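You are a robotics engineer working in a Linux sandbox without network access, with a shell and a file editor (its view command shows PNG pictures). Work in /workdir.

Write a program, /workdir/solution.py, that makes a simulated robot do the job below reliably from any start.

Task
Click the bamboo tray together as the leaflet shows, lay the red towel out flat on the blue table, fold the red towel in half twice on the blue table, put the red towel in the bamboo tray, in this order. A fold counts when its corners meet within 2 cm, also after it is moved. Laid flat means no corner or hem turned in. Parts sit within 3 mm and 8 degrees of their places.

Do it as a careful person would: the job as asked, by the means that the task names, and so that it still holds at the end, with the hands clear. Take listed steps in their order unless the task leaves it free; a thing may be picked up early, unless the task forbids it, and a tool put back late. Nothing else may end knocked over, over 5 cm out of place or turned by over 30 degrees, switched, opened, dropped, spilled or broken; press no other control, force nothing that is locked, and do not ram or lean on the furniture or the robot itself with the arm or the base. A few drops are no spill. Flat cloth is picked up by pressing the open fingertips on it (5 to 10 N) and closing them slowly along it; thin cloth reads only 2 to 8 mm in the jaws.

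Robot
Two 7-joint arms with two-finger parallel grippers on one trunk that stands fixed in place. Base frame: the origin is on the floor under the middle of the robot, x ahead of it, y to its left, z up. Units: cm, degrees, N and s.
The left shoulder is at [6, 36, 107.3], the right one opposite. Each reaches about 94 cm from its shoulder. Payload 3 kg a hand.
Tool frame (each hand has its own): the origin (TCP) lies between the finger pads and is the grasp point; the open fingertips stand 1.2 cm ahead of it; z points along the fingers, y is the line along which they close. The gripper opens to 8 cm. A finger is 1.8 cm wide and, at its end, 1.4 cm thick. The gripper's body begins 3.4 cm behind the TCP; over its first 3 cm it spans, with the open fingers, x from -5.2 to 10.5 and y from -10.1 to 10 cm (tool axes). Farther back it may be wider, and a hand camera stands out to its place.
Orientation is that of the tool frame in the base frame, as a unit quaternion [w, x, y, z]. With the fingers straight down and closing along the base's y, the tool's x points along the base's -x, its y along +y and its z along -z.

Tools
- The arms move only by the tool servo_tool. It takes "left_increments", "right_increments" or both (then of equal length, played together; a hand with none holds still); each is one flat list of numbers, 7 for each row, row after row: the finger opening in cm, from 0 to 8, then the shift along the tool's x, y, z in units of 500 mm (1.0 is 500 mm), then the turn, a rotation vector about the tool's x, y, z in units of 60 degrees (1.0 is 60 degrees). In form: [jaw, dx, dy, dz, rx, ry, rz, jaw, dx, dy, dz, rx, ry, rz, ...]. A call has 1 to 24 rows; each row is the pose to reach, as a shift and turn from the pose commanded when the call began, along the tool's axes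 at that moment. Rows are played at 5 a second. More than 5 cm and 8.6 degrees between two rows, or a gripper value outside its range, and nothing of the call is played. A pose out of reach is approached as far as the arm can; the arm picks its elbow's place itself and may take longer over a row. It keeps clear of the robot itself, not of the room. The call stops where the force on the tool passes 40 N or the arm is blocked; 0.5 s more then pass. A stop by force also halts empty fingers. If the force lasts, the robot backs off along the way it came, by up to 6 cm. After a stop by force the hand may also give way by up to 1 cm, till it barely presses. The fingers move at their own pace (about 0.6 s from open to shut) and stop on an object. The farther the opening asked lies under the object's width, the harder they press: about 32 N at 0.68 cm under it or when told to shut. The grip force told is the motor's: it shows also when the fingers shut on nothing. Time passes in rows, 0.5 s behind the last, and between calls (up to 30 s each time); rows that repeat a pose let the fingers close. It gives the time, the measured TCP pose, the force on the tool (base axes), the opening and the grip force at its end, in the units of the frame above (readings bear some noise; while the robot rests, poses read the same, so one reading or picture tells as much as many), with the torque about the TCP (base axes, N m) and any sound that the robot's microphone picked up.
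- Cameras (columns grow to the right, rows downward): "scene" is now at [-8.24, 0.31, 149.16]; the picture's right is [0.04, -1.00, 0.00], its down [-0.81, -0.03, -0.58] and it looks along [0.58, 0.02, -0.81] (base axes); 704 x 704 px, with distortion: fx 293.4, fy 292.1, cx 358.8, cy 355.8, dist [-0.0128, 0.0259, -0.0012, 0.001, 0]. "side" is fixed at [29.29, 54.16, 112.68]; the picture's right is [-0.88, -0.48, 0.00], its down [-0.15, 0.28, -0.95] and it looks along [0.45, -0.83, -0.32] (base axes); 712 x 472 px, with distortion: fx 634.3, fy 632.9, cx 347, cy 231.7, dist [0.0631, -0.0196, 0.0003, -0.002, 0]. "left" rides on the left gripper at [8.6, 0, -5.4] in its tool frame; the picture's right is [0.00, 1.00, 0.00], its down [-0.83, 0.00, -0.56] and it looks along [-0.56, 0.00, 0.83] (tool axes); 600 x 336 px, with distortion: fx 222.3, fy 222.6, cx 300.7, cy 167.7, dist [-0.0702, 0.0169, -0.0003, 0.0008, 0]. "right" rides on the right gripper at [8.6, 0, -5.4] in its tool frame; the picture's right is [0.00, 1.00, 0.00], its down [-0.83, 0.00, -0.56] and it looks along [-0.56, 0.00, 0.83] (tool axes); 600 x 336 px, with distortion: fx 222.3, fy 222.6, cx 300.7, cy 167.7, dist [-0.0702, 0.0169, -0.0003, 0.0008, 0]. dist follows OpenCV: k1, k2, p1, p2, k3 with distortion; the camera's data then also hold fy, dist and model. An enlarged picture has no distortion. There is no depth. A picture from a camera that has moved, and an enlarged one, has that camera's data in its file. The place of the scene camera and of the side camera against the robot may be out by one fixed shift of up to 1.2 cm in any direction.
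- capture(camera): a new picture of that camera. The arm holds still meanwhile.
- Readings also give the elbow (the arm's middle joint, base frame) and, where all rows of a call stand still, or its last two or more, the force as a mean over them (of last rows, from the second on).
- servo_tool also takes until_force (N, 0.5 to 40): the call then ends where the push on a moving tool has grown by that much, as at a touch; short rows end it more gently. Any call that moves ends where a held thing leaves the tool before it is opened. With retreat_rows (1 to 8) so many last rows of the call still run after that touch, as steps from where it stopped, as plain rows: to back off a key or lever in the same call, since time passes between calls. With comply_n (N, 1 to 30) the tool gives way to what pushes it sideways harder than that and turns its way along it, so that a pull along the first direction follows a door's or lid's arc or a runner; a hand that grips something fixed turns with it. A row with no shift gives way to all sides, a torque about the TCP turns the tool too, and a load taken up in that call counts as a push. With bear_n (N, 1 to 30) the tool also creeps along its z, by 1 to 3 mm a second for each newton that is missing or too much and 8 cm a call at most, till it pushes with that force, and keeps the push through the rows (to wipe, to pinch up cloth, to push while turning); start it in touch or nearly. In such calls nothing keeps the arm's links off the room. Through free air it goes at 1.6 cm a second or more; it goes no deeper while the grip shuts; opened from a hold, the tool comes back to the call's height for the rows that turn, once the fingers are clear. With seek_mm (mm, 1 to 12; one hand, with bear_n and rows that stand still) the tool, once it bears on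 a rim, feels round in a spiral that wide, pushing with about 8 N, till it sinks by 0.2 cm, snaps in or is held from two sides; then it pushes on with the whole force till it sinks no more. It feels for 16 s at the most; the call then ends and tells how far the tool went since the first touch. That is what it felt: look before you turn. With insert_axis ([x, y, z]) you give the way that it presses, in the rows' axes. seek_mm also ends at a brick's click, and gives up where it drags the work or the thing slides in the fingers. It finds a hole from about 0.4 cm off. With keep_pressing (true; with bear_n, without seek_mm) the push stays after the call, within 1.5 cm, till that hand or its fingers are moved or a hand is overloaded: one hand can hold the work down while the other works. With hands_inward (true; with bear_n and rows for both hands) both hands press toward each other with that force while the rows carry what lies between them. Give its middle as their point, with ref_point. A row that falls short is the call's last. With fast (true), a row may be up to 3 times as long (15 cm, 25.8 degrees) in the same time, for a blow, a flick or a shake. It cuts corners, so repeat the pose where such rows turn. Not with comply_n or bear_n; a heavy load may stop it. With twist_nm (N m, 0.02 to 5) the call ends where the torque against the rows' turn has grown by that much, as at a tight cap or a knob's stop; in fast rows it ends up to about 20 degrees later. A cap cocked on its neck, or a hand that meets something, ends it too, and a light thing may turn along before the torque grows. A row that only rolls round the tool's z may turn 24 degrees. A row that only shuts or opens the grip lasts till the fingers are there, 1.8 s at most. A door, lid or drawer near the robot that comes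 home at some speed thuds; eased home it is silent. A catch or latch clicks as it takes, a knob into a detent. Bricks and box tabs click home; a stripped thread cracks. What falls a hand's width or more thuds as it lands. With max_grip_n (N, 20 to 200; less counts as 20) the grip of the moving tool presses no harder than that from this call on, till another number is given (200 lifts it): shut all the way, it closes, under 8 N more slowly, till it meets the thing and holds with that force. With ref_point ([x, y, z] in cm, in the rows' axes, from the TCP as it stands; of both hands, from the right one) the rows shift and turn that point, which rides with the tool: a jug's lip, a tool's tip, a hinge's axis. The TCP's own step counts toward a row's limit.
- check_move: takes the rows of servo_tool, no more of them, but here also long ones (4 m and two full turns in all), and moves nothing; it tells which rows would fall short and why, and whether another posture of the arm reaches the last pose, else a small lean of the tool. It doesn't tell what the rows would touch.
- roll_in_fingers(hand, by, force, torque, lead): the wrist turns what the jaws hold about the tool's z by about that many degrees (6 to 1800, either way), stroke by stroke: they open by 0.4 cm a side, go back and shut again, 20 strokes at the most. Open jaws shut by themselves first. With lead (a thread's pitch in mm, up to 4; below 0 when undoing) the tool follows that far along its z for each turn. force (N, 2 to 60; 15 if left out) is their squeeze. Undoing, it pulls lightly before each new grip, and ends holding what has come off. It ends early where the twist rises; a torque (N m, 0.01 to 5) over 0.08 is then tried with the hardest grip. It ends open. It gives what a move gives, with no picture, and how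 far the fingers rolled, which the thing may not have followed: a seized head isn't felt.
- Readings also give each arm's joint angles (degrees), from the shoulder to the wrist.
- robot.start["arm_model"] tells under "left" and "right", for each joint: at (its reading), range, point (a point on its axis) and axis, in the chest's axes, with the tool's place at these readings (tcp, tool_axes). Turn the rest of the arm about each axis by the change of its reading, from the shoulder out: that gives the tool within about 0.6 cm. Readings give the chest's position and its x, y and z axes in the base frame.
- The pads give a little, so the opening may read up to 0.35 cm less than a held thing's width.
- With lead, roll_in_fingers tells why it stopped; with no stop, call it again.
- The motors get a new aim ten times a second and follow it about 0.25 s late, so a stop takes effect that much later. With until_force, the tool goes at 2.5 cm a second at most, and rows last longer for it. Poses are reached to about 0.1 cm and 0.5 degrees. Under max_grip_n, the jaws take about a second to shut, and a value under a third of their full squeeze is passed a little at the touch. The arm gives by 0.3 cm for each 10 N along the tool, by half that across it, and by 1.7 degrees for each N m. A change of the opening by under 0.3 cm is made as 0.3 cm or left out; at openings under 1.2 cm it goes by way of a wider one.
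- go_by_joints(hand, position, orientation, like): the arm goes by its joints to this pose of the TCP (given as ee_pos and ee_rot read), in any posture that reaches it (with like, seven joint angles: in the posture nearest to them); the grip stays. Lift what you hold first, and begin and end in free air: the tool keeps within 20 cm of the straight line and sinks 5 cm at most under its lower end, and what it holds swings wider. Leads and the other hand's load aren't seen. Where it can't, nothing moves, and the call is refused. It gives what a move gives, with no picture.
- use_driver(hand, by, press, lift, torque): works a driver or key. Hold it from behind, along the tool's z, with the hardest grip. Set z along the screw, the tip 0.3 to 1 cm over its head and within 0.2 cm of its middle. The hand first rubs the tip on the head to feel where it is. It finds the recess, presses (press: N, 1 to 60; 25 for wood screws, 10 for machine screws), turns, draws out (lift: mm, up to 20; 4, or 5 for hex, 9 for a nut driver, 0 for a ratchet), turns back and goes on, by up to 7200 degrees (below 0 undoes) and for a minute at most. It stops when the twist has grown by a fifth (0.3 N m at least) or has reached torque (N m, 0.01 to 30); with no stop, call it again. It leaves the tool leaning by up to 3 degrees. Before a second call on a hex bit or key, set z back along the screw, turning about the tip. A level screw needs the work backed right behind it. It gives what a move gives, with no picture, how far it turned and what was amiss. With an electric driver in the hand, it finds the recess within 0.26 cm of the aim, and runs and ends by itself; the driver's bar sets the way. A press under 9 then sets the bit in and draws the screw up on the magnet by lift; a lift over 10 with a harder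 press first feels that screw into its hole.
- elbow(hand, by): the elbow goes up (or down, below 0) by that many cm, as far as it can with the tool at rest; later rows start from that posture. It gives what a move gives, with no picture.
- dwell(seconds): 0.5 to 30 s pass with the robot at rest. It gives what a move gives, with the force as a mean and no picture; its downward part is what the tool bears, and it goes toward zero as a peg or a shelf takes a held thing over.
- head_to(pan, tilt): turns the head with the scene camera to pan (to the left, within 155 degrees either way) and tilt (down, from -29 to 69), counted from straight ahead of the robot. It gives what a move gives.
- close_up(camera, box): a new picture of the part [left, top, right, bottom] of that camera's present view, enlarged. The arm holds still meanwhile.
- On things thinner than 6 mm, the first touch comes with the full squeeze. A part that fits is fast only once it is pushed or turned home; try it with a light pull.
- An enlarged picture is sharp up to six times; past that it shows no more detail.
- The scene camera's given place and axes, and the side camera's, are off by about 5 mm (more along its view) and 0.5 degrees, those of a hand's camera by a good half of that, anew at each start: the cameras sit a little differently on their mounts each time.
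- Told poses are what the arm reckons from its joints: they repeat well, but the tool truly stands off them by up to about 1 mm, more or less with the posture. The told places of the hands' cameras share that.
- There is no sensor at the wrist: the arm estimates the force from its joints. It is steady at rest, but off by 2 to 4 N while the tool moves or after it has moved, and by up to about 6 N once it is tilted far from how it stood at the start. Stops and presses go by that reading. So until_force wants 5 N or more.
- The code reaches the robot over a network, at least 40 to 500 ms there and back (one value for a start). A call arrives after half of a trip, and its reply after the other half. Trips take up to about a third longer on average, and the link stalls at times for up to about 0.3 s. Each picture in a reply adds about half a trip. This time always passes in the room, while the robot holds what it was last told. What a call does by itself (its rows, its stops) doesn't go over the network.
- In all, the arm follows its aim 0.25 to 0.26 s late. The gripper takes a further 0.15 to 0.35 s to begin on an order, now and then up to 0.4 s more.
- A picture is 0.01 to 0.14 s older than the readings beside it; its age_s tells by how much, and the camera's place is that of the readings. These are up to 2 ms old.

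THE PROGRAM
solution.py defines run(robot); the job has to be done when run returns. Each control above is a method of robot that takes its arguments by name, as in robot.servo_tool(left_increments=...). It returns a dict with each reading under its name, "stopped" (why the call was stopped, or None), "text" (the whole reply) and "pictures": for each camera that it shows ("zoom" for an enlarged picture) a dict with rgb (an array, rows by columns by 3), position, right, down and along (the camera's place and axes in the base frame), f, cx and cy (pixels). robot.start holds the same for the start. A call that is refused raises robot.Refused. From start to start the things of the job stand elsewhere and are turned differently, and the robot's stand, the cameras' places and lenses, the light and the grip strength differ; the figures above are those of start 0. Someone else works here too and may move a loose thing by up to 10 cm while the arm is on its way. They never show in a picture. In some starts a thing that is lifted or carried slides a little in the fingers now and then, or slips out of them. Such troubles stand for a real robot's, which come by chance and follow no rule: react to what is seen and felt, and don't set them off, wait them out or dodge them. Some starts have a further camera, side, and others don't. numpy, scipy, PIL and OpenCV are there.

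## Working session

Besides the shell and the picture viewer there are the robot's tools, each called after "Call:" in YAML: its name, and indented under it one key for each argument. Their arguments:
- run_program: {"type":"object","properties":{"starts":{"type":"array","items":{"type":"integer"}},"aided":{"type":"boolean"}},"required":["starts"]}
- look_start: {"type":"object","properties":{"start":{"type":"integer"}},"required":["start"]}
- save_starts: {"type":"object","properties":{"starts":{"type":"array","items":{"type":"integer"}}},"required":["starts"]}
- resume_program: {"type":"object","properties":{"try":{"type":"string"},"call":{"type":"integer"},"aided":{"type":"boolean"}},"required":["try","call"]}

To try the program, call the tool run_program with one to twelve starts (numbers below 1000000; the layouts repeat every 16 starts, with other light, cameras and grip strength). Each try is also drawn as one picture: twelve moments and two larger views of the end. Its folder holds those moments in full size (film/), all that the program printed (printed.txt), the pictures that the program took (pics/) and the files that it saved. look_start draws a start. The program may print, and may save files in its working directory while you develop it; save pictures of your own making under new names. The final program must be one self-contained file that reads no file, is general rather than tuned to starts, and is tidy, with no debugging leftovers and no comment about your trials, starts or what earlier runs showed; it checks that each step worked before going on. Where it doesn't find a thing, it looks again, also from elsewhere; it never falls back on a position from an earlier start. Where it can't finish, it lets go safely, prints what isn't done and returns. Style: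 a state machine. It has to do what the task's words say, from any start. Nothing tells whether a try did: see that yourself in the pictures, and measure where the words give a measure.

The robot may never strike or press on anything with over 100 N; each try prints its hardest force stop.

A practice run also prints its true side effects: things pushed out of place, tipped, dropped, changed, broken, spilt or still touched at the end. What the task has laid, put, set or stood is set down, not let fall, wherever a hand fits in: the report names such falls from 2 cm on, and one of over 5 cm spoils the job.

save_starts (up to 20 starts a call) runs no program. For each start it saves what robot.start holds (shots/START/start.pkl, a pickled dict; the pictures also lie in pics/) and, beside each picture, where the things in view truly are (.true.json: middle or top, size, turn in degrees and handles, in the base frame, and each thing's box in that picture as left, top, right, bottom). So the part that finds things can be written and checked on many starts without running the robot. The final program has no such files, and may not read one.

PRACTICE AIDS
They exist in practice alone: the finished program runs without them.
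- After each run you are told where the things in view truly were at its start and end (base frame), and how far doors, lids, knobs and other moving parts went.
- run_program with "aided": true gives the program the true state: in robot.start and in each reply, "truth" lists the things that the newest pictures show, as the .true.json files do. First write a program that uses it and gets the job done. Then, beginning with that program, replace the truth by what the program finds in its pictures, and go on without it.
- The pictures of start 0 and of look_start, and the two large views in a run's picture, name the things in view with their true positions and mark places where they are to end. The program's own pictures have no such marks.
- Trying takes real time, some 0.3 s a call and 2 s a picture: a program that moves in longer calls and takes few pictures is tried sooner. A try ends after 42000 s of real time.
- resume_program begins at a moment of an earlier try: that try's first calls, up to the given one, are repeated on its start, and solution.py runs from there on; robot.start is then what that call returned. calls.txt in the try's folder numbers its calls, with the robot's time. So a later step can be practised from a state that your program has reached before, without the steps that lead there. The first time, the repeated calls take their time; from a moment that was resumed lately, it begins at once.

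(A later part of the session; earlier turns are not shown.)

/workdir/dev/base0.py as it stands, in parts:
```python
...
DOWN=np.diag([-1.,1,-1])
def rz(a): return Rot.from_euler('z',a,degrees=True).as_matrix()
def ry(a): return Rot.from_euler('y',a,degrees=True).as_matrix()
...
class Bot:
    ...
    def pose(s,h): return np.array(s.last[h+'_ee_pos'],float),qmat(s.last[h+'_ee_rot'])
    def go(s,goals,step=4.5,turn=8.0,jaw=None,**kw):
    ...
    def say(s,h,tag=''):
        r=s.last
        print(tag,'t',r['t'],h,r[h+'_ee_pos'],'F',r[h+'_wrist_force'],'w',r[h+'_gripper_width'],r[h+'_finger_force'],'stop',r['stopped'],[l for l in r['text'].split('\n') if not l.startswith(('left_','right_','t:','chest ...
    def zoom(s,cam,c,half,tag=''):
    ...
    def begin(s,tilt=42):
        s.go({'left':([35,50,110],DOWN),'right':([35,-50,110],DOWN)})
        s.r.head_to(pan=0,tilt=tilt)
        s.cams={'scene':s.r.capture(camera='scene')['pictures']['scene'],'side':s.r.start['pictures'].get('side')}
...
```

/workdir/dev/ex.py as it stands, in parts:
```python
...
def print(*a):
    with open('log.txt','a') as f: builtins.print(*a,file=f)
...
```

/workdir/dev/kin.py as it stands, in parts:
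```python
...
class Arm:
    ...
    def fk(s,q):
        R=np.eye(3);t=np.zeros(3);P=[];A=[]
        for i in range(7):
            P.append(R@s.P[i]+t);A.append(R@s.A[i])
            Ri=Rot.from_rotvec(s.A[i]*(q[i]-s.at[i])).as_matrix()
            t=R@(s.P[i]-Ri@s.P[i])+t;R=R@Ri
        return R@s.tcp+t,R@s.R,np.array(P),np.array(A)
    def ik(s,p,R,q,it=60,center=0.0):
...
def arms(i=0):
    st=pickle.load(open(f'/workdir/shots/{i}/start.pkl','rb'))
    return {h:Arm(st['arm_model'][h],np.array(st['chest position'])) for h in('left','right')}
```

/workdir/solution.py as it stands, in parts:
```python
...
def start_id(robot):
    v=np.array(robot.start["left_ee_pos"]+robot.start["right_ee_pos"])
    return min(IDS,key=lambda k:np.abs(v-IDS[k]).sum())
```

```bash
cd /workdir; ls; ls dev runs; cat dev/base0.py; cat dev/ex.py
```

```text
dev
pics
runs
shots
solution.py
start0
dev:
base0.py
e1.py
e2.py
e3.py
ex.py
kin.py
m.png
m0.png
m1.png
mkexp.py
mont.py
truth.py

runs:
002_start2
003_start2
005_start18
005_start34
005_start36
007_start114
007_start130
007_start146
007_start18
007_start2
007_start34
007_start50
007_start66
007_start82
007_start98
008_start114
008_start130
008_start146
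008_start162
008_start178
008_start18
008_start2
008_start34
008_start50
008_start66
008_start82
008_start98
import numpy as np, cv2, time, pickle
from scipy.spatial.transform import Rotation as Rot
def qmat(q): return Rot.from_quat([q[1],q[2],q[3],q[0]]).as_matrix()
def matq(R):
    x,y,z,w=Rot.from_matrix(R).as_quat(); return [w,x,y,z]
DOWN=np.diag([-1.,1,-1])
def rz(a): return Rot.from_euler('z',a,degrees=True).as_matrix()
def ry(a): return Rot.from_euler('y',a,degrees=True).as_matrix()
def rx(a): return Rot.from_euler('x',a,degrees=True).as_matrix()
class Bot:
    def __init__(s,robot):
        s.r=robot; s.last=robot.start; s.jaw={h:(8.0 if robot.start[h+'_gripper_width']>7.8 else robot.start[h+'_gripper_width']) for h in('left','right')}
    def pose(s,h): return np.array(s.last[h+'_ee_pos'],float),qmat(s.last[h+'_ee_rot'])
    def go(s,goals,step=4.5,turn=8.0,jaw=None,**kw):
        start={h:s.pose(h) for h in goals}
        if jaw: s.jaw.update(jaw)
        n=1
        for h,(p,R) in goals.items():
            p0,R0=start[h]
            n=max(n,int(np.ceil(np.linalg.norm(np.array(p)-p0)/step)),int(np.ceil(np.degrees(Rot.from_matrix(R0.T@R).magnitude())/turn)))
        for k0 in range(0,n,24):
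            args={}
            for h,(p,R) in goals.items():
                p0,R0=start[h]; pc,Rc=s.pose(h); rv=Rot.from_matrix(R0.T@R).as_rotvec(); rows=[]
                for k in range(k0,min(n,k0+24)):
                    u=(k+1)/n
                    pk=p0+(np.array(p)-p0)*u; Rk=R0@Rot.from_rotvec(rv*u).as_matrix()
                    rows+=[s.jaw[h]]+list(Rc.T@(pk-pc)/50)+list(np.degrees(Rot.from_matrix(Rc.T@Rk).as_rotvec())/60)
                args[h+'_increments']=[float(v) for v in rows]
            t=time.time()
            s.last=s.r.servo_tool(**args,**kw)
            if s.last['stopped']: print('stopped',s.last['stopped']); break
        return s.last
    def rows(s,plan,**kw):
        """plan: hand -> list of (jaw,p,R) absolute"""
        args={}
        for h,seq in plan.items():
            pc,Rc=s.pose(h); rows=[]
            for j,p,R in seq:
                rows+=[j]+list(Rc.T@(np.array(p)-pc)/50)+list(np.degrees(Rot.from_matrix(Rc.T@R).as_rotvec())/60)
            args[h+'_increments']=[float(v) for v in rows]; s.jaw[h]=seq[-1][0]
        s.last=s.r.servo_tool(**args,**kw)
        return s.last
    def say(s,h,tag=''):
        r=s.last
        print(tag,'t',r['t'],h,r[h+'_ee_pos'],'F',r[h+'_wrist_force'],'w',r[h+'_gripper_width'],r[h+'_finger_force'],'stop',r['stopped'],[l for l in r['text'].split('\n') if not l.startswith(('left_','right_','t:','chest','head','left j','right j','truth'))],'real',round(time.time()-T0,1))
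    def zoom(s,cam,c,half,tag=''):
        c=np.array(c,float)
        if cam in('left','right'):
            p,R=s.pose(cam); pos=p+R@[8.6,0,-5.4]; A=np.array([R@[0,1,0],R@[-.83,0,-.56],R@[-.56,0,.83]]); pic=s.r.start['pictures'].get(cam,{'f':222.3,'cx':300.7,'cy':167.7}); W,H=600,336
        else:
            pic=s.cams[cam]; pos=pic['position'];A=np.array([pic['right'],pic['down'],pic['along']]); H,W=pic['rgb'].shape[:2]
        q=A@(c-pos); u=pic['cx']+pic['f']*q[0]/q[2]; v=pic['cy']+pic['f']*q[1]/q[2]; r=pic['f']*half/q[2]
        box=[int(max(0,u-r)),int(max(0,v-r*H/W)),int(min(W,u+r)),int(min(H,v+r*H/W))]
        r=s.r.close_up(camera=cam,box=box)
        for t in r.get('truth',[]):
            if t['name']=='red towel': print(tag,'towel',t['own_corners'],t['top_z'],t['lies_open'])
        return r['pictures']['zoom']
    def begin(s,tilt=42):
        s.go({'left':([35,50,110],DOWN),'right':([35,-50,110],DOWN)})
        s.r.head_to(pan=0,tilt=tilt)
        s.cams={'scene':s.r.capture(camera='scene')['pictures']['scene'],'side':s.r.start['pictures'].get('side')}
T0=time.time()
LR=('left','right')
Z=np.array([0,0,1.])
def unit(v): v=np.array(v,float); return v/np.linalg.norm(v)
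def rot(axis,deg): return Rot.from_rotvec(unit(axis)*np.radians(deg)).as_matrix()
def tool(close,cam,lean=0):
    """fingers down, closing along close, camera side nearest cam; lean>0: hand leans to the camera side"""
    y=unit([close[0],close[1],0]); z=-Z; x=np.cross(y,z)
    if x[:2]@np.array(cam[:2])<0: x,y=-x,-y
    return np.array([x,y,z]).T@ry(-lean)
def shift(b,hands,d,**kw):
    return b.go({h:(b.pose(h)[0]+np.array(d[h] if isinstance(d,dict) else d,float),b.pose(h)[1]) for h in hands},**kw)
def park(b): b.go({'left':([35,50,110],DOWN),'right':([35,-50,110],DOWN)})
def towel(b,c,half,tag):
    pic=b.cams['scene']; pos=pic['position'];A=np.array([pic['right'],pic['down'],pic['along']])
    q=A@(np.array(c,float)-pos); u=pic['cx']+pic['f']*q[0]/q[2]; v=pic['cy']+pic['f']*q[1]/q[2]; r=pic['f']*half/q[2]
    r=b.r.close_up(camera='scene',box=[int(u-r),int(v-r),int(u+r),int(v+r)])
    for t in r['truth']:
        if t['name']=='red towel':
            C=np.array(t['own_corners']); print(tag,t['own_corners'],t['top_z'],t['lies_open']); return C
    print(tag,'not seen')
def pinch(b,spots,w,force,steps=(0.55,0.0),z=75.9):
    """spots: hand -> (xy,R); xy is where the tips meet the cloth"""
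    P={}
    for h,(xy,R) in spots.items():
        tip=np.array([*xy[:2],z-1.2]); low=tip-R[:,2]*1.2
        low[2]+=0.7*abs(R[2,0]); P[h]=low
    b.go({h:(P[h]+8*Z,R) for h,(xy,R) in spots.items()},jaw={h:w for h in spots})
    b.go({h:(P[h],R) for h,(xy,R) in spots.items()})
    t=b.last['t']
    b.rows({h:[(w,*b.pose(h))]*3+[(w*s,*b.pose(h)) for s in steps] for h in spots},bear_n=force)
    print('pinch',round(b.last['t']-t,1),[(h,b.last[h+'_ee_pos'],b.last[h+'_gripper_width'],b.last[h+'_finger_force']) for h in spots])
def widths(b,hs,tag): print(tag,[(h,b.last[h+'_gripper_width'],b.last[h+'_finger_force'],b.last[h+'_wrist_force']) for h in hs],b.last['stopped'],[l for l in b.last['text'].split('\n') if 'short' in l or 'itself' in l])
def lay(b,hs,end,d,L,tilt,zend,ratio=1.3,drag=0,speed=2.5,Rs=None):
    """end: hand -> xy where the grip ends; d: direction of travel"""
    d=unit([d[0],d[1],0]); R0=Rs or {h:b.pose(h)[1] for h in hs}; ax=np.cross(Z,d)
    Rt={h:rot(ax,tilt)@R0[h] for h in hs}
    top=74+L+2.5; trav=ratio*(top-zend)
    b.go({h:(np.array([*end[h][:2],top])-d*(trav+drag),Rt[h]) for h in hs},step=3); widths(b,hs,'at start')
    b.go({h:(np.array([*end[h][:2],zend])-d*drag,Rt[h]) for h in hs},step=speed)
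    if drag: b.go({h:(np.array([*end[h][:2],zend]),Rt[h]) for h in hs},step=2)
    widths(b,hs,'laid')
def release(b,hs,d,style):
    d=unit([d[0],d[1],0])
    if style=='up':
        shift(b,hs,[0,0,0],jaw={h:2.5 for h in hs})
        shift(b,hs,d*3+Z*5,step=2)
    elif style=='wipe':
        shift(b,hs,[0,0,0],jaw={h:1.6 for h in hs})
        shift(b,hs,d*4+Z*0.5,step=1.5)
    elif style=='back':
        shift(b,hs,[0,0,0],jaw={h:2.0 for h in hs})
        shift(b,hs,{h:-b.pose(h)[1][:,2]*4+d*2 for h in hs},step=1.5)
    shift(b,hs,Z*15)
import builtins
def print(*a):
    with open('log.txt','a') as f: builtins.print(*a,file=f)
def pinch2(b,spots,w,force,step=0.3,z=76.0,keep=None,**kw):
    """spots: hand -> (xy,R). keep: hand -> unit vector along which the tool moves by half of the closing"""
    P={}
    for h,(xy,R) in spots.items():
        tip=np.array([*xy[:2],z-1.2]); low=tip-R[:,2]*1.2
        low[2]+=0.7*abs(R[2,0])+w/2*abs(R[2,1]); P[h]=low
    b.go({h:(P[h]+6*Z,R) for h,(xy,R) in spots.items()},jaw={h:w for h in spots})
    b.go({h:(P[h],R) for h,(xy,R) in spots.items()})
    t=b.last['t']
    b.rows({h:[(w,*b.pose(h))]*3 for h in spots},bear_n=force)
    z0=[b.pose(h)[0][2] for h in spots]
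    ws=list(np.arange(w-step,1.25,-step))+[0]
    plan={}
    for h in spots:
        p,R=b.pose(h); k=keep[h] if keep else np.zeros(3)
        plan[h]=[(float(v),p+k*(w-v)/2-Z*(w-v)/2*abs(R[2,1]),R) for v in ws]
    b.rows(plan,bear_n=force,**kw)
    print('  pinch',round(b.last['t']-t,1),z0,[(h,b.last[h+'_ee_pos'][2],b.last[h+'_gripper_width'],b.last[h+'_finger_force']) for h in spots])
def fold1(b,endy=7):
    C=towel(b,[63,25,74],33,'flat')
    near=(C[0]+C[3])/2; far=(C[1]+C[2])/2; u=unit(far-near); n=np.cross(Z,u)
    Rl=tool(n,-u,8); Rr=tool(n,-u,15)
    b.go({'left':(far+Z*25-u*8,Rl)}); b.go({'right':([40,0,100],Rr)})
    pinch(b,{'left':(far-u*2.5,Rl),'right':(near+u*2.5,Rr)},4.5,8)
    shift(b,LR,Z*26,step=3)
    sep=b.pose('left')[0]-b.pose('right')[0]
    lay(b,LR,{'right':[47,endy],'left':np.array([47,endy])+sep[:2]},[0,-1],25,12,75.9,ratio=1.15,drag=2,speed=3)
    release(b,LR,[0,-1],'wipe')
    b.go({'right':([40,-25,105],DOWN)}); b.go({'left':([45,48,105],DOWN)})
    C=towel(b,[63,20,74],24,'fold1'); print('GAP1',(C[0]-C[3]).round(1),(C[1]-C[2]).round(1))
    return C
```

```bash
cd /workdir; cat dev/kin.py; cat dev/mkexp.py; cat dev/truth.py; cat dev/mont.py; cat dev/e3.py
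```

```text
import numpy as np,pickle
from scipy.spatial.transform import Rotation as Rot
class Arm:
    def __init__(s,m,chest):
        s.at=np.radians(m['at']); s.lim=np.radians(m['range']); s.P=np.array(m['point'])+chest; s.A=np.array(m['axis']); s.A/=np.linalg.norm(s.A,axis=1)[:,None]
        s.tcp=np.array(m['tcp'])+chest; s.R=np.array(m['tool_axes']).T
    def fk(s,q):
        R=np.eye(3);t=np.zeros(3);P=[];A=[]
        for i in range(7):
            P.append(R@s.P[i]+t);A.append(R@s.A[i])
            Ri=Rot.from_rotvec(s.A[i]*(q[i]-s.at[i])).as_matrix()
            t=R@(s.P[i]-Ri@s.P[i])+t;R=R@Ri
        return R@s.tcp+t,R@s.R,np.array(P),np.array(A)
    def ik(s,p,R,q,it=60,center=0.0):
        q=q.copy()
        for k in range(it):
            pc,Rc,P,A=s.fk(q)
            e=np.r_[(p-pc)/30,Rot.from_matrix(R@Rc.T).as_rotvec()]
            if np.abs(e).max()<1e-3 and (center==0 or k>it//2): return q,True
            J=np.vstack([np.cross(A,pc-P).T/30,A.T])
            Ji=J.T@np.linalg.inv(J@J.T+1e-3*np.eye(6))
            dq=Ji@e
            if center:
                u=(q-s.lim.mean(1))/(np.ptp(s.lim,axis=1)/2); dq+=(np.eye(7)-Ji@J)@(-center*u**5)
            dq*=min(1,0.4/np.abs(dq).max())
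            q=np.clip(q+dq,s.lim[:,0],s.lim[:,1])
        return q,np.abs(e).max()<3e-3
    def margin(s,q): return np.degrees(np.minimum(q-s.lim[:,0],s.lim[:,1]-q).min())
def arms(i=0):
    st=pickle.load(open(f'/workdir/shots/{i}/start.pkl','rb'))
    return {h:Arm(st['arm_model'][h],np.array(st['chest position'])) for h in('left','right')}
import sys,glob,pickle,os
ids={}
for d in glob.glob('/workdir/shots/*'):
    s=pickle.load(open(d+'/start.pkl','rb')); ids[int(os.path.basename(d))]=s['left_ee_pos']+s['right_ee_pos']
src=''.join(open('/workdir/dev/'+f).read()+'\n' for f in sys.argv[1:])
src+='\nIDS=%r\ndef start_id(robot):\n    v=np.array(robot.start["left_ee_pos"]+robot.start["right_ee_pos"])\n    return min(IDS,key=lambda k:np.abs(v-IDS[k]).sum())\n'%ids
open('/workdir/solution.py','w').write(src)
import json,glob,pickle,sys
def truth(i):
    seen={}
    for f in glob.glob(f'/workdir/shots/{i}/pics/*.true.json'):
        d=json.load(open(f))
        for t in d['things']:
            t=dict(t); t.pop('box',None)
            seen[json.dumps(t)]=t
    return [seen[k] for k in sorted(seen)]
if __name__=='__main__':
  for i in map(int,sys.argv[1:]):
    s=pickle.load(open(f'/workdir/shots/{i}/start.pkl','rb'))
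    print(i,'L',s['left_ee_pos'],s['left_ee_rot'],'R',s['right_ee_pos'],s['right_ee_rot'],'chest',s['chest position'],'head',s['head pan, tilt'],'cam',s['pictures']['scene']['position'],list(s['pictures']), [ (p['rgb'].shape[:2],p['f']) for p in s['pictures'].values()])
    for t in truth(i):
        if t['name']=='red towel': print('    towel',t['own_corners'],t['top_z'],t['lies_open'])
        elif 'top' in t:
            if t['name']!='bamboo tray': print('   ',t['name'],t['top'],t['size'],t['yaw'])
        else: print('   ',t['name'],t['centre'],t['size'],t['yaw'],t['tilt'])
import sys,cv2,numpy as np
def mont(files,out,cols=2,w=None,rot=False):
    ims=[]
    for f in files:
        im=cv2.imread(f) if isinstance(f,str) else f
        if rot: im=im[::-1,::-1].copy()
        if w: im=cv2.resize(im,(w,int(im.shape[0]*w/im.shape[1])),interpolation=cv2.INTER_AREA if w<im.shape[1] else cv2.INTER_CUBIC)
        if isinstance(f,str): cv2.putText(im,f.split('/')[-1][:-4],(4,14),0,.45,(0,255,255),1)
        ims.append(im)
    W=max(i.shape[1] for i in ims); rows=[]
    for k in range(0,len(ims),cols):
        r=ims[k:k+cols]; H=max(i.shape[0] for i in r)
        row=np.zeros((H,W*cols,3),np.uint8)
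        for j,i in enumerate(r): row[:i.shape[0],j*W:j*W+i.shape[1]]=i
        rows.append(row)
    cv2.imwrite(out,np.vstack(rows))
if __name__=='__main__':
    a=sys.argv[1:]; cols=2;w=None;rot=False
    while a[0][0]=='-':
        if a[0]=='-c': cols=int(a[1]);a=a[2:]
        elif a[0]=='-w': w=int(a[1]);a=a[2:]
        elif a[0]=='-r': rot=True;a=a[1:]
    mont(a,'/workdir/dev/m.png',cols,w,rot)
# name: (mode, w, force, step, tilt, inset, keep, kw)
K={'A':('par',6,7,0.3,0,2.5,0,{}),'B':('par',6,13,0.3,0,2.5,0,{}),'C':('par',6,16,2.5,0,2.5,0,{}),'D':('par',7.5,4,0.3,0,2.5,0,{}),
   'E':('perp',5,7,0.5,2.5,0.5,1,{}),'F':('perp',5,7,0.5,5,1.0,1,{}),'G':('perp',5,7,0.5,10,1.0,0,{}),'H':('perp',6,8,0.3,0,4.5,0,{}),
   'I':('par',6,8,0.3,0,0.3,0,{}),'J':('perp',4,7,0.5,4,0.8,0,{}),'L':('par',7.9,8,0.3,0,1.5,0,{}),'M':('par',6,8,6,0,1.5,0,{'max_grip_n':20})}
V={2:'AEI',18:'BFJ',34:'CGL',50:'DHM',66:'EIA',82:'FJB',98:'GLC',114:'HMD',130:'IAE',146:'JBF',162:'LCG',178:'MDH'}
def run(robot):
    b=Bot(robot); i=start_id(robot); print('start',i,V[i]); b.begin()
    C=fold1(b)
    for key,fr in zip(V[i],(0.17,0.83,0.5)):
        mode,w,force,step,tilt,inset,keep,kw=K[key]
        e=(C[0]+C[3])/2*(1-fr)+(C[1]+C[2])/2*fr
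        xy=e-[0,inset,0]
        R=tool([1,0],[0,-1]) if mode=='par' else rot([-1,0,0],tilt)@tool([0,1],[-1,0])
        pinch2(b,{'left':(xy,R)},w,force,step,keep={'left':np.array([0,-1.,0])*keep},**kw)
        shift(b,['left'],[0,-2,9],step=3)
        C2=towel(b,[xy[0],xy[1]-3,78],13,'  up')
        d=np.linalg.norm(C2-C,axis=1).round(1)
        print('RESULT',key,fr,'w',b.last['left_gripper_width'],b.last['left_finger_force'],'moved low/top near',d[0],d[3],'far',d[1],d[2])
        b.zoom('left',[xy[0],xy[1],80],12)
        shift(b,['left'],[0,2,-8.8],step=3)
        b.rows({'left':[(j,*b.pose('left')) for j in (b.jaw['left'],w/2,w)]},bear_n=4,max_grip_n=200)
        shift(b,['left'],[0,0,12])
        C=towel(b,[63,20,74],24,'  after')
```

View /workdir/start0/pics/000_scene.png

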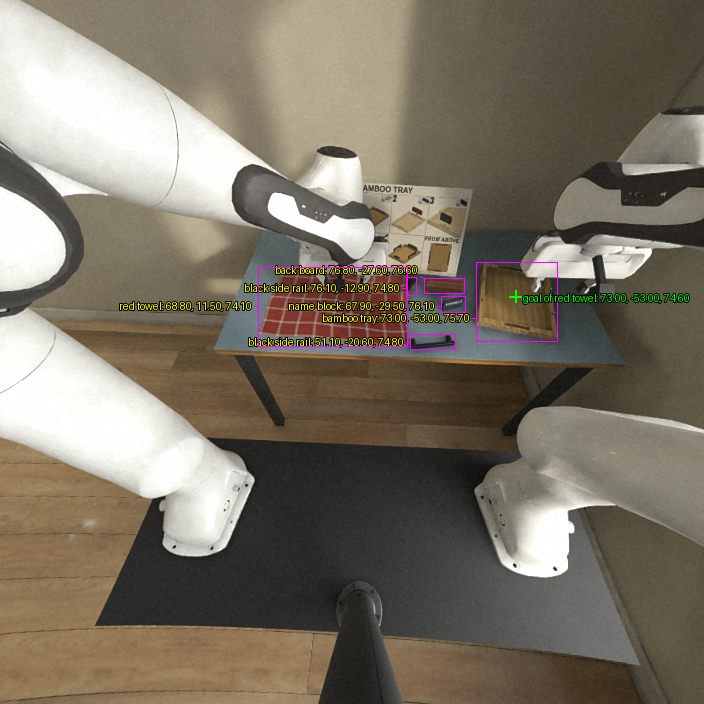

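```bash
cd /workdir; python dev/truth.py 0 1 2 3 4 5 6 7 8 9 10 11 12 13 14 15 | grep -v '^[0-9]* L' | cut -c1-170; cat shots/0/pics/000_scene.true.json | head -c 2500
```

```text
    back board [76.8, -27.6, 76.6] [14.0, 1.2, 5.2] -92.0 0
    bamboo tray [73.0, -53.0, 75.7] [24.8, 32.8, 3.5] -104.0 0
    black side rail [51.1, -20.6, 74.8] [1.6, 14.8, 3.5] -170.0 94
    black side rail [76.1, -12.9, 74.8] [1.6, 14.8, 3.5] -117.0 94
    blue table [81.5, -15.0, 74.0] [128.0, 70.0] -90.0
    name block [67.9, -29.5, 76.1] [8.0, 1.2, 4.2] -69.0 0
    towel [[49.5, -12.9, 74.1], [84.3, -14.3, 76.0], [87.9, 34.9, 74.1], [52.5, 37.0, 74.1]] 76.0 1.0
    back board [66.3, -9.3, 76.7] [14.0, 1.2, 5.2] -92.0 1
    bamboo tray [58.2, -40.5, 75.7] [24.8, 32.8, 3.5] 73.0 0
    black side rail [40.4, -14.1, 75.7] [1.6, 14.8, 3.5] -119.0 0
    black side rail [74.2, -6.9, 74.8] [1.6, 14.8, 3.5] 10.0 94
    blue table [66.5, -5.0, 74.0] [128.0, 70.0] -90.0
    name block [56.6, -13.0, 76.1] [8.0, 1.2, 4.2] -89.0 0
    towel [[31.8, -3.6, 74.1], [66.9, -8.9, 74.1], [75.3, 39.5, 74.1], [40.2, 45.7, 74.1]] 74.9 1.0
    back board [64.8, -7.1, 76.6] [14.0, 1.2, 5.2] -109.0 0
    bamboo tray [66.9, -37.5, 75.7] [24.8, 32.8, 3.5] 35.0 0
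    black side rail [49.9, -11.4, 74.8] [1.6, 14.8, 3.5] 86.0 94
    black side rail [50.4, -4.5, 74.8] [1.6, 14.8, 3.5] 86.0 94
    blue table [76.5, 0.0, 74.0] [128.0, 70.0] -90.0
    leaflet [100.6, -0.8, 87.3] [42.0, 19.3, 26.5] -90.0 0
    name block [71.9, -3.6, 76.2] [8.0, 1.2, 4.2] -118.0 1
    towel [[45.8, -0.7, 74.1], [81.2, -0.6, 74.1], [81.4, 49.2, 74.1], [45.9, 49.3, 74.1]] 74.2 1.0
    back board [78.5, -9.9, 76.6] [14.0, 1.2, 5.2] -61.0 0
    bamboo tray [64.5, -40.5, 75.7] [24.8, 32.8, 3.5] 79.0 0
    black side rail [58.4, -17.8, 74.8] [1.6, 14.8, 3.5] -100.0 94
    blue table [76.5, -5.0, 74.0] [128.0, 70.0] -90.0
    name block [50.6, -4.5, 76.2] [8.0, 1.2, 4.2] -173.0 1
    towel [[52.9, -6.9, 74.1], [86.9, 1.2, 74.4], [75.5, 49.8, 74.1], [41.0, 41.4, 74.1]] 75.9 1.0
    back board [67.3, -5.2, 76.6] [14.0, 1.2, 5.2] -83.0 0
    bamboo tray [60.2, -40.1, 75.7] [24.8, 32.8, 3.5] 30.0 0
    black side rail [46.3, -0.1, 74.8] [1.6, 14.8, 3.5] -93.0 94
    black side rail [57.2, -9.5, 74.8] [1.6, 14.8, 3.5] 180.0 94
    blue table [71.5, 0.0, 74.0] [128.0, 70.0] -90.0
    leaflet [92.3, 0.7, 87.3] [42.0, 19.3, 26.5] -95.0 0
    name block [72.2, -3.0, 76.1] [8.0, 1.2, 4.2] -103.0 0
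    towel [[49.6, 30.2, 76.2], [51.1, 10.4, 74.1], [70.0, 12.7, 74.5], [70.1, 26.8, 74.1]] 80.2 0.23
    back board [73.8, -6.5, 76.6] [14.0, 1.2, 5.2] -96.0 0
    bamboo tray [57.3, -37.8, 75.7] [24.8, 32.8, 3.5] 75.0 0
    black side rail [49.1, -0.9, 74.8] [1.6, 14.8, 3.5] -136.0 94
    black side rail [54.4, -14.7, 74.8] [1.6, 14.8, 3.5] 115.0 94
    blue table [71.5, 0.0, 74.0] [128.0, 70.0] -90.0
    leaflet [91.1, 0.8, 87.3] [42.0, 19.3, 26.5] -85.0 0
    name block [67.5, -9.2, 76.1] [8.0, 1.2, 4.2] -56.0 0
    towel [[47.7, -5.0, 75.8], [81.3, 4.8, 75.2], [67.5, 52.7, 74.1], [33.5, 42.6, 73.8]] 76.4 1.0
    back board [75.6, -14.5, 76.6] [14.0, 1.2, 5.2] -64.0 0
    bamboo tray [71.5, -47.8, 75.7] [24.8, 32.8, 3.5] 87.0 0
    black side rail [59.7, -13.1, 74.8] [1.6, 14.8, 3.5] 65.0 94
    black side rail [68.0, 1.6, 74.8] [1.6, 14.8, 3.5] -95.0 94
    blue table [76.5, -5.0, 74.0] [128.0, 70.0] -90.0
    leaflet [92.9, 1.9, 87.3] [42.0, 19.3, 26.5] -83.0 0
    name block [59.4, -23.1, 76.1] [8.0, 1.2, 4.2] -168.0 0
    towel [[54.6, 25.2, 76.2], [56.1, 5.4, 74.1], [75.0, 7.8, 74.5], [75.1, 21.8, 74.1]] 80.2 0.23
    back board [71.9, -5.4, 76.6] [14.0, 1.2, 5.2] -70.0 0
    bamboo tray [56.5, -39.9, 75.7] [24.8, 32.8, 3.5] 6.0 0
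    black side rail [48.9, 0.1, 74.8] [1.6, 14.8, 3.5] -88.0 94
    black side rail [57.9, -12.3, 74.8] [1.6, 14.8, 3.5] -43.0 94
    blue table [71.5, -5.0, 74.0] [128.0, 70.0] -90.0
    leaflet [89.6, -12.5, 87.3] [42.0, 19.3, 26.5] -82.0 0
    name block [62.8, -3.0, 76.1] [8.0, 1.2, 4.2] 10.0 0
    towel [[49.6, 25.2, 76.2], [51.1, 5.4, 74.1], [70.0, 7.7, 74.5], [70.1, 21.8, 74.1]] 80.2 0.23
    back board [70.4, -18.9, 76.6] [14.0, 1.2, 5.2] -84.0 0
    bamboo tray [63.9, -47.9, 75.7] [24.8, 32.8, 3.5] -11.0 0
    black side rail [43.3, -19.7, 74.8] [1.6, 14.8, 3.5] 38.0 94
    black side rail [61.4, -16.2, 74.8] [1.6, 14.8, 3.5] 142.0 94
    blue table [71.5, -15.0, 74.0] [128.0, 70.0] -90.0
    name block [79.3, -24.4, 76.1] [8.0, 1.2, 4.2] 34.0 0
    towel [[48.7, -18.4, 74.1], [82.8, -10.1, 74.1], [71.3, 38.5, 74.1], [36.8, 30.2, 74.1]] 76.0 1.0
    back board [76.1, 1.5, 76.6] [14.0, 1.2, 5.2] -78.0 0
    bamboo tray [68.0, -25.5, 75.7] [24.8, 32.8, 3.5] -89.0 0
    black side rail [51.6, -5.8, 75.7] [1.6, 14.8, 3.5] -83.0 0
    black side rail [64.1, 10.3, 74.8] [1.6, 14.8, 3.5] 99.0 94
    blue table [76.5, 5.0, 74.0] [128.0, 70.0] -90.0
    leaflet [91.2, 11.2, 87.3] [42.0, 19.3, 26.5] -93.0 0
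    name block [71.4, -9.1, 76.1] [8.0, 1.2, 4.2] -176.0 0
    towel [[54.6, 35.2, 76.2], [56.1, 15.4, 74.1], [75.0, 17.7, 74.5], [75.1, 31.8, 74.1]] 80.2 0.23
    back board [72.8, -8.7, 76.6] [14.0, 1.2, 5.2] -81.0 0
    bamboo tray [61.8, -47.8, 75.7] [24.8, 32.8, 3.5] 172.0 0
    black side rail [53.4, -20.7, 74.8] [1.6, 14.8, 3.5] -115.0 94
    black side rail [58.3, -5.4, 74.8] [1.6, 14.8, 3.5] 95.0 94
    name block [80.6, -15.3, 76.1] [8.0, 1.2, 4.2] 27.0 0
    towel [[54.6, 20.2, 76.2], [56.1, 0.4, 74.1], [75.0, 2.7, 74.5], [75.1, 16.8, 74.1]] 80.2 0.23
    back board [76.5, 0.2, 76.6] [14.0, 1.2, 5.2] -80.0 0
    bamboo tray [62.7, -31.3, 75.7] [24.8, 32.8, 3.5] 179.0 0
    black side rail [58.7, 2.6, 74.8] [1.6, 14.8, 3.5] -69.0 94
    black side rail [63.3, -7.7, 74.8] [1.6, 14.8, 3.5] -103.0 94
    blue table [76.5, 0.0, 74.0] [128.0, 70.0] -90.0
    name block [84.3, -12.3, 76.1] [8.0, 1.2, 4.2] 156.0 0
    towel [[54.6, 30.2, 76.2], [56.1, 10.4, 74.1], [75.0, 12.7, 74.5], [75.1, 26.8, 74.1]] 80.2 0.23
    back board [78.6, -11.7, 76.6] [14.0, 1.2, 5.2] -56.0 0
    bamboo tray [65.8, -38.8, 75.7] [24.8, 32.8, 3.5] 168.0 0
    black side rail [62.1, -9.8, 74.8] [1.6, 14.8, 3.5] -104.0 94
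    black side rail [64.0, 1.1, 74.8] [1.6, 14.8, 3.5] 69.0 94
    blue table [76.5, 0.0, 74.0] [128.0, 70.0] -90.0
    name block [48.2, 6.2, 76.1] [8.0, 1.2, 4.2] -33.0 0
    towel [[56.3, -5.3, 74.1], [89.8, 4.9, 74.1], [74.6, 52.5, 74.1], [40.9, 41.7, 74.1]] 75.9 1.0
    back board [77.5, -0.6, 76.6] [14.0, 1.2, 5.2] -86.0 0
    bamboo tray [68.3, -33.5, 75.7] [24.8, 32.8, 3.5] -17.0 0
    black side rail [56.3, 10.6, 74.8] [1.6, 14.8, 3.5] -84.0 94
    black side rail [56.9, -6.3, 74.8] [1.6, 14.8, 3.5] -111.0 94
    blue table [76.5, 5.0, 74.0] [128.0, 70.0] -90.0
    leaflet [90.5, 8.6, 87.3] [42.0, 19.3, 26.5] -91.0 0
    name block [74.1, 3.6, 76.1] [8.0, 1.2, 4.2] 92.0 0
    towel [[54.6, 35.2, 76.2], [56.1, 15.4, 74.1], [75.0, 17.8, 74.5], [75.1, 31.8, 74.1]] 80.2 0.23
    back board [83.8, -10.7, 76.6] [14.0, 1.2, 5.2] -94.0 0
    bamboo tray [75.2, -42.1, 75.7] [24.8, 32.8, 3.5] 173.0 0
    black side rail [58.5, -4.8, 74.8] [1.6, 14.8, 3.5] 95.0 94
    black side rail [61.2, -18.8, 74.8] [1.6, 14.8, 3.5] -97.0 94
    blue table [81.5, -5.0, 74.0] [128.0, 70.0] -90.0
    leaflet [99.9, -0.9, 87.3] [42.0, 19.3, 26.5] -91.0 0
    name block [72.6, -15.4, 76.1] [8.0, 1.2, 4.2] 92.0 0
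    towel [[42.5, 3.4, 69.2], [71.1, -10.8, 74.1], [92.2, 34.5, 74.1], [59.8, 49.0, 74.1]] 76.3 1.0
    back board [76.5, -15.5, 76.6] [14.0, 1.2, 5.2] -115.0 0
    bamboo tray [67.3, -50.5, 75.7] [24.8, 32.8, 3.5] -105.0 0
    black side rail [48.9, -25.7, 74.8] [1.6, 14.8, 3.5] 131.0 94
    black side rail [52.8, -10.2, 74.8] [1.6, 14.8, 3.5] 79.0 94
    blue table [76.5, -15.0, 74.0] [128.0, 70.0] -90.0
    leaflet [97.0, -10.9, 87.3] [42.0, 19.3, 26.5] -89.0 0
    name block [62.4, -28.2, 76.1] [8.0, 1.2, 4.2] 123.0 0
    towel [[54.7, 15.1, 76.2], [56.1, -4.6, 74.1], [75.0, -2.3, 74.5], [75.1, 11.8, 74.1]] 80.2 0.23
{"time_s": 0.0, "things": [{"name": "bamboo tray", "centre": [73.0, -53.0, 75.7], "size": [24.8, 32.8, 3.5], "yaw": -104.0, "tilt": 0, "foot_top_z": [74.0, 77.5], "box": [476, 262, 557, 341]}, {"name": "back board", "centre": [76.8, -27.6, 76.6], "size": [14.0, 1.2, 5.2], "yaw": -92.0, "tilt": 0, "foot_top_z": [74.0, 79.2], "box": [424, 278, 464, 293]}, {"name": "name block", "centre": [67.9, -29.5, 76.1], "size": [8.0, 1.2, 4.2], "yaw": -69.0, "tilt": 0, "foot_top_z": [74.0, 78.2], "box": [441, 296, 465, 312]}, {"name": "black side rail", "centre": [76.1, -12.9, 74.8], "size": [1.6, 14.8, 3.5], "yaw": -117.0, "tilt": 94, "foot_top_z": [73.9, 75.7], "box": [406, 277, 416, 295]}, {"name": "black side rail", "centre": [51.1, -20.6, 74.8], "size": [1.6, 14.8, 3.5], "yaw": -170.0, "tilt": 94, "foot_top_z": [73.9, 75.7], "box": [410, 334, 455, 349]}, {"name": "red towel", "centre": [68.8, 11.5, 74.1], "corners": [[49.5, -12.9, 74.1], [84.3, -14.3, 76.0], [87.9, 34.9, 74.1], [52.5, 37.0, 74.1]], "top_z": 76.0, "own_corners": [[49.5, -12.9, 74.1], [84.3, -14.3, 76.0], [87.9, 34.9, 74.1], [52.5, 37.0, 74.1]], "lies_open": 1.0, "box": [258, 267, 407, 346]}, {"name":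 "blue table", "top": [81.5, -15.0, 74.0], "size": [128.0, 70.0], "yaw": -90.0}, {"name": "bamboo tray", "top": [73.0, -53.0, 74.6], "size": [22.0, 28.8], "yaw": -104.0}]}
```

```bash
cd /workdir/dev; cat > t1.py <<'E'
from kin import *
from base0 import *
import pickle
A=arms()
st=pickle.load(open('/workdir/shots/0/start.pkl','rb'))
for h in A: print(h,np.degrees(A[h].lim).round().tolist())
def tool(close,cam):
    y=np.array([close[0],close[1],0.]);y/=np.linalg.norm(y); z=np.array([0,0,-1.]); x=np.cross(y,z)
    if x[:2]@np.array(cam[:2])<0: x,y=-x,-y
    return np.array([x,y,z]).T
for h,s in(('left',1),('right',-1)):
  for cam in (1,-1):
    for x in (30,35,40,45):
      out=[]
      for y in (-10,0,10,20,30):
        q=np.radians(st[h+'_joint angles']); a=A[h]
        R0=tool([1,0],[0,s*cam]); p=np.array([x,y*s,75.])
        # walk there
        p0,Rs,_,_=a.fk(q); rv=Rot.from_matrix(Rs.T@R0).as_rotvec()
        for u in np.linspace(0,1,12): q,ok=a.ik(p0+(p-p0)*u,Rs@Rot.from_rotvec(rv*u).as_matrix(),q,center=0.02)
        best=None
        for t in range(0,91,5):
            q2,ok=a.ik(p,ry(-t)@R0,q,center=0.02)
            if not ok: break
            q=q2; best=t
        out.append((best,np.degrees(q).round().astype(int).tolist()) if y==10 else best)
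      print(h,'cam',cam,x,out)
E
python t1.py
```

```text
left [[-164.0, 164.0], [-99.0, 99.0], [-164.0, 164.0], [6.0, 174.0], [-164.0, 164.0], [-33.0, 179.0], [-209.0, 119.0]]
right [[-164.0, 164.0], [-99.0, 99.0], [-164.0, 164.0], [6.0, 174.0], [-164.0, 164.0], [-33.0, 179.0], [-209.0, 119.0]]
left cam 1 30 [90, 90, (65, [156, 82, -36, 158, 51, -9, -5]), 15, None]
left cam 1 35 [90, 90, (75, [159, 98, -35, 152, 55, -5, -3]), 20, 10]
left cam 1 40 [90, 75, (75, [143, 98, -38, 147, 58, -16, -12]), 20, 15]
left cam 1 45 [90, 70, (40, [96, 57, -47, 150, -1, -31, -18]), 25, 20]
left cam -1 30 [25, 45, (20, [49, 32, 19, 156, 62, -32, 94]), 10, None]
left cam -1 35 [35, 75, (25, [53, 34, 9, 153, 55, -33, 96]), 15, 10]
left cam -1 40 [40, 80, (25, [45, 35, 11, 147, 57, -31, 86]), 15, 15]
left cam -1 45 [45, 80, (30, [45, 38, 5, 142, 52, -33, 87]), 20, 20]
right cam 1 30 [90, 90, (70, [164, 88, -36, 158, 43, -2, 7]), 15, None]
right cam 1 35 [90, 90, (75, [159, 97, -36, 153, 52, -5, 0]), 20, 10]
right cam 1 40 [90, 90, (75, [143, 98, -38, 148, 56, -16, -10]), 20, 15]
right cam 1 45 [90, 70, (40, [97, 57, -48, 150, -2, -31, -17]), 25, 20]
right cam -1 30 [25, 45, (20, [49, 32, 18, 157, 62, -32, 95]), 10, 0]
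right cam -1 35 [35, 75, (25, [53, 34, 9, 154, 55, -33, 97]), 15, 10]
right cam -1 40 [40, 80, (25, [48, 35, 8, 148, 56, -30, 88]), 20, 15]
right cam -1 45 [45, 80, (30, [46, 38, 5, 143, 52, -33, 88]), 20, 20]
```

```bash
cd /workdir/dev; cat > e4.py <<'E'
def chk(b,h,seq):
    pc,Rc=b.pose(h); rows=[]
    for p,R in seq: rows+=[4.0]+list(Rc.T@(np.array(p)-pc)/50)+list(np.degrees(Rot.from_matrix(Rc.T@R).as_rotvec())/60)
    return b.r.check_move(**{h+'_increments':[float(v) for v in rows]})
def run(robot):
    b=Bot(robot); i=start_id(robot); print('start',i); b.begin()
    if i==0:
        first=True
        for x in (30,38,45):
            for y in (5,12,19,26):
                R0=tool([1,0],[0,1]); b.go({'left':([x,y,100],R0)}); b.go({'left':([x,y,84],R0)})
                r=chk(b,'left',[([x,y,76],ry(-t)@R0) for t in range(10,81,10)])
                if first: print(r); first=False
                print(x,y,b.last['left_joint angles'],r['text'][:700])
    if i==16:
        for x,y in ((30,12),(45,12),(45,22)):
            R0=tool([1,0],[0,1]); b.go({'left':([x,y,100],R0)}); b.go({'left':([x,y,84],R0)})
            for by in (-8,-8):
                b.last=robot.elbow(hand='left',by=by); print('elbow',b.last['left_joint angles'],b.last['left_elbow'],b.last['t'],b.last['text'][:200])
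                r=chk(b,'left',[([x,y,78],ry(-t)@R0) for t in range(10,81,10)])
                print(x,y,r['text'][:700])
            b.go({'left':([x,y,80],ry(-45)@R0)}); b.say('left'); print(b.last['left_joint angles'],b.last['left_elbow'])
            robot.capture(camera='side')
            b.go({'left':([x,y,100],R0)}); print(b.last['left_joint angles'],b.last['left_elbow'])
    if i in (7,23):
        T=[t for t in robot.capture(camera='scene')['truth'] if t['name']=='bamboo tray' and 'centre' in t][0]
        c=np.array(T['centre']); Ry=rz(T['yaw']); print(T)
        if i==7:
            def look(pt,hgt,half,R):
                cam=np.array(pt)-R@np.array([-.56,0,.83])*hgt
                b.go({'right':(cam-R@[8.6,0,-5.4],R)}); z=b.zoom('right',pt,half); pickle.dump(z,open('z%d.pkl'%len(os.listdir('.')),'wb'))
            import os
            Rv=ry(30)@DOWN
            look([c[0],c[1],76.5],32,33,Rv)
            for loc,half in (([0,15.4],10),([0,-15.4],10),([11.5,0],16),([-11.5,0],16),([-11.5,6],3),([-11.5,-6],3)):
                look([*(c+Ry@[*loc,0])[:2],76.5],18,half,Rv)
            for loc,half in (([0,15.4],10),([0,-15.4],10),([11.5,0],10)):
                look([*(c+Ry@[*loc,0])[:2],76.5],20,half,ry(-15)@DOWN)
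        else:
            p=c+Ry@[-11.5,0,0]; R=tool(Ry[:,0],[0,-1])
            b.go({'right':([p[0],p[1],90],R)},jaw={'right':5}); b.go({'right':([p[0],p[1],76.2],R)}); b.say('right')
            b.go({'right':([p[0],p[1],76.2],R)},jaw={'right':0}); b.say('right')
            b.go({'right':([p[0],p[1]+12,76.2],R)},step=2); b.say('right')
            b.go({'right':([p[0],p[1]+12,76.2],R)},jaw={'right':5}); b.say('right')
            b.go({'right':([p[0],p[1]+12,100],R)}); robot.capture(camera='scene')
E
cd ..; python dev/mkexp.py base0.py ex.py e4.py
```

```text
(no output)
```

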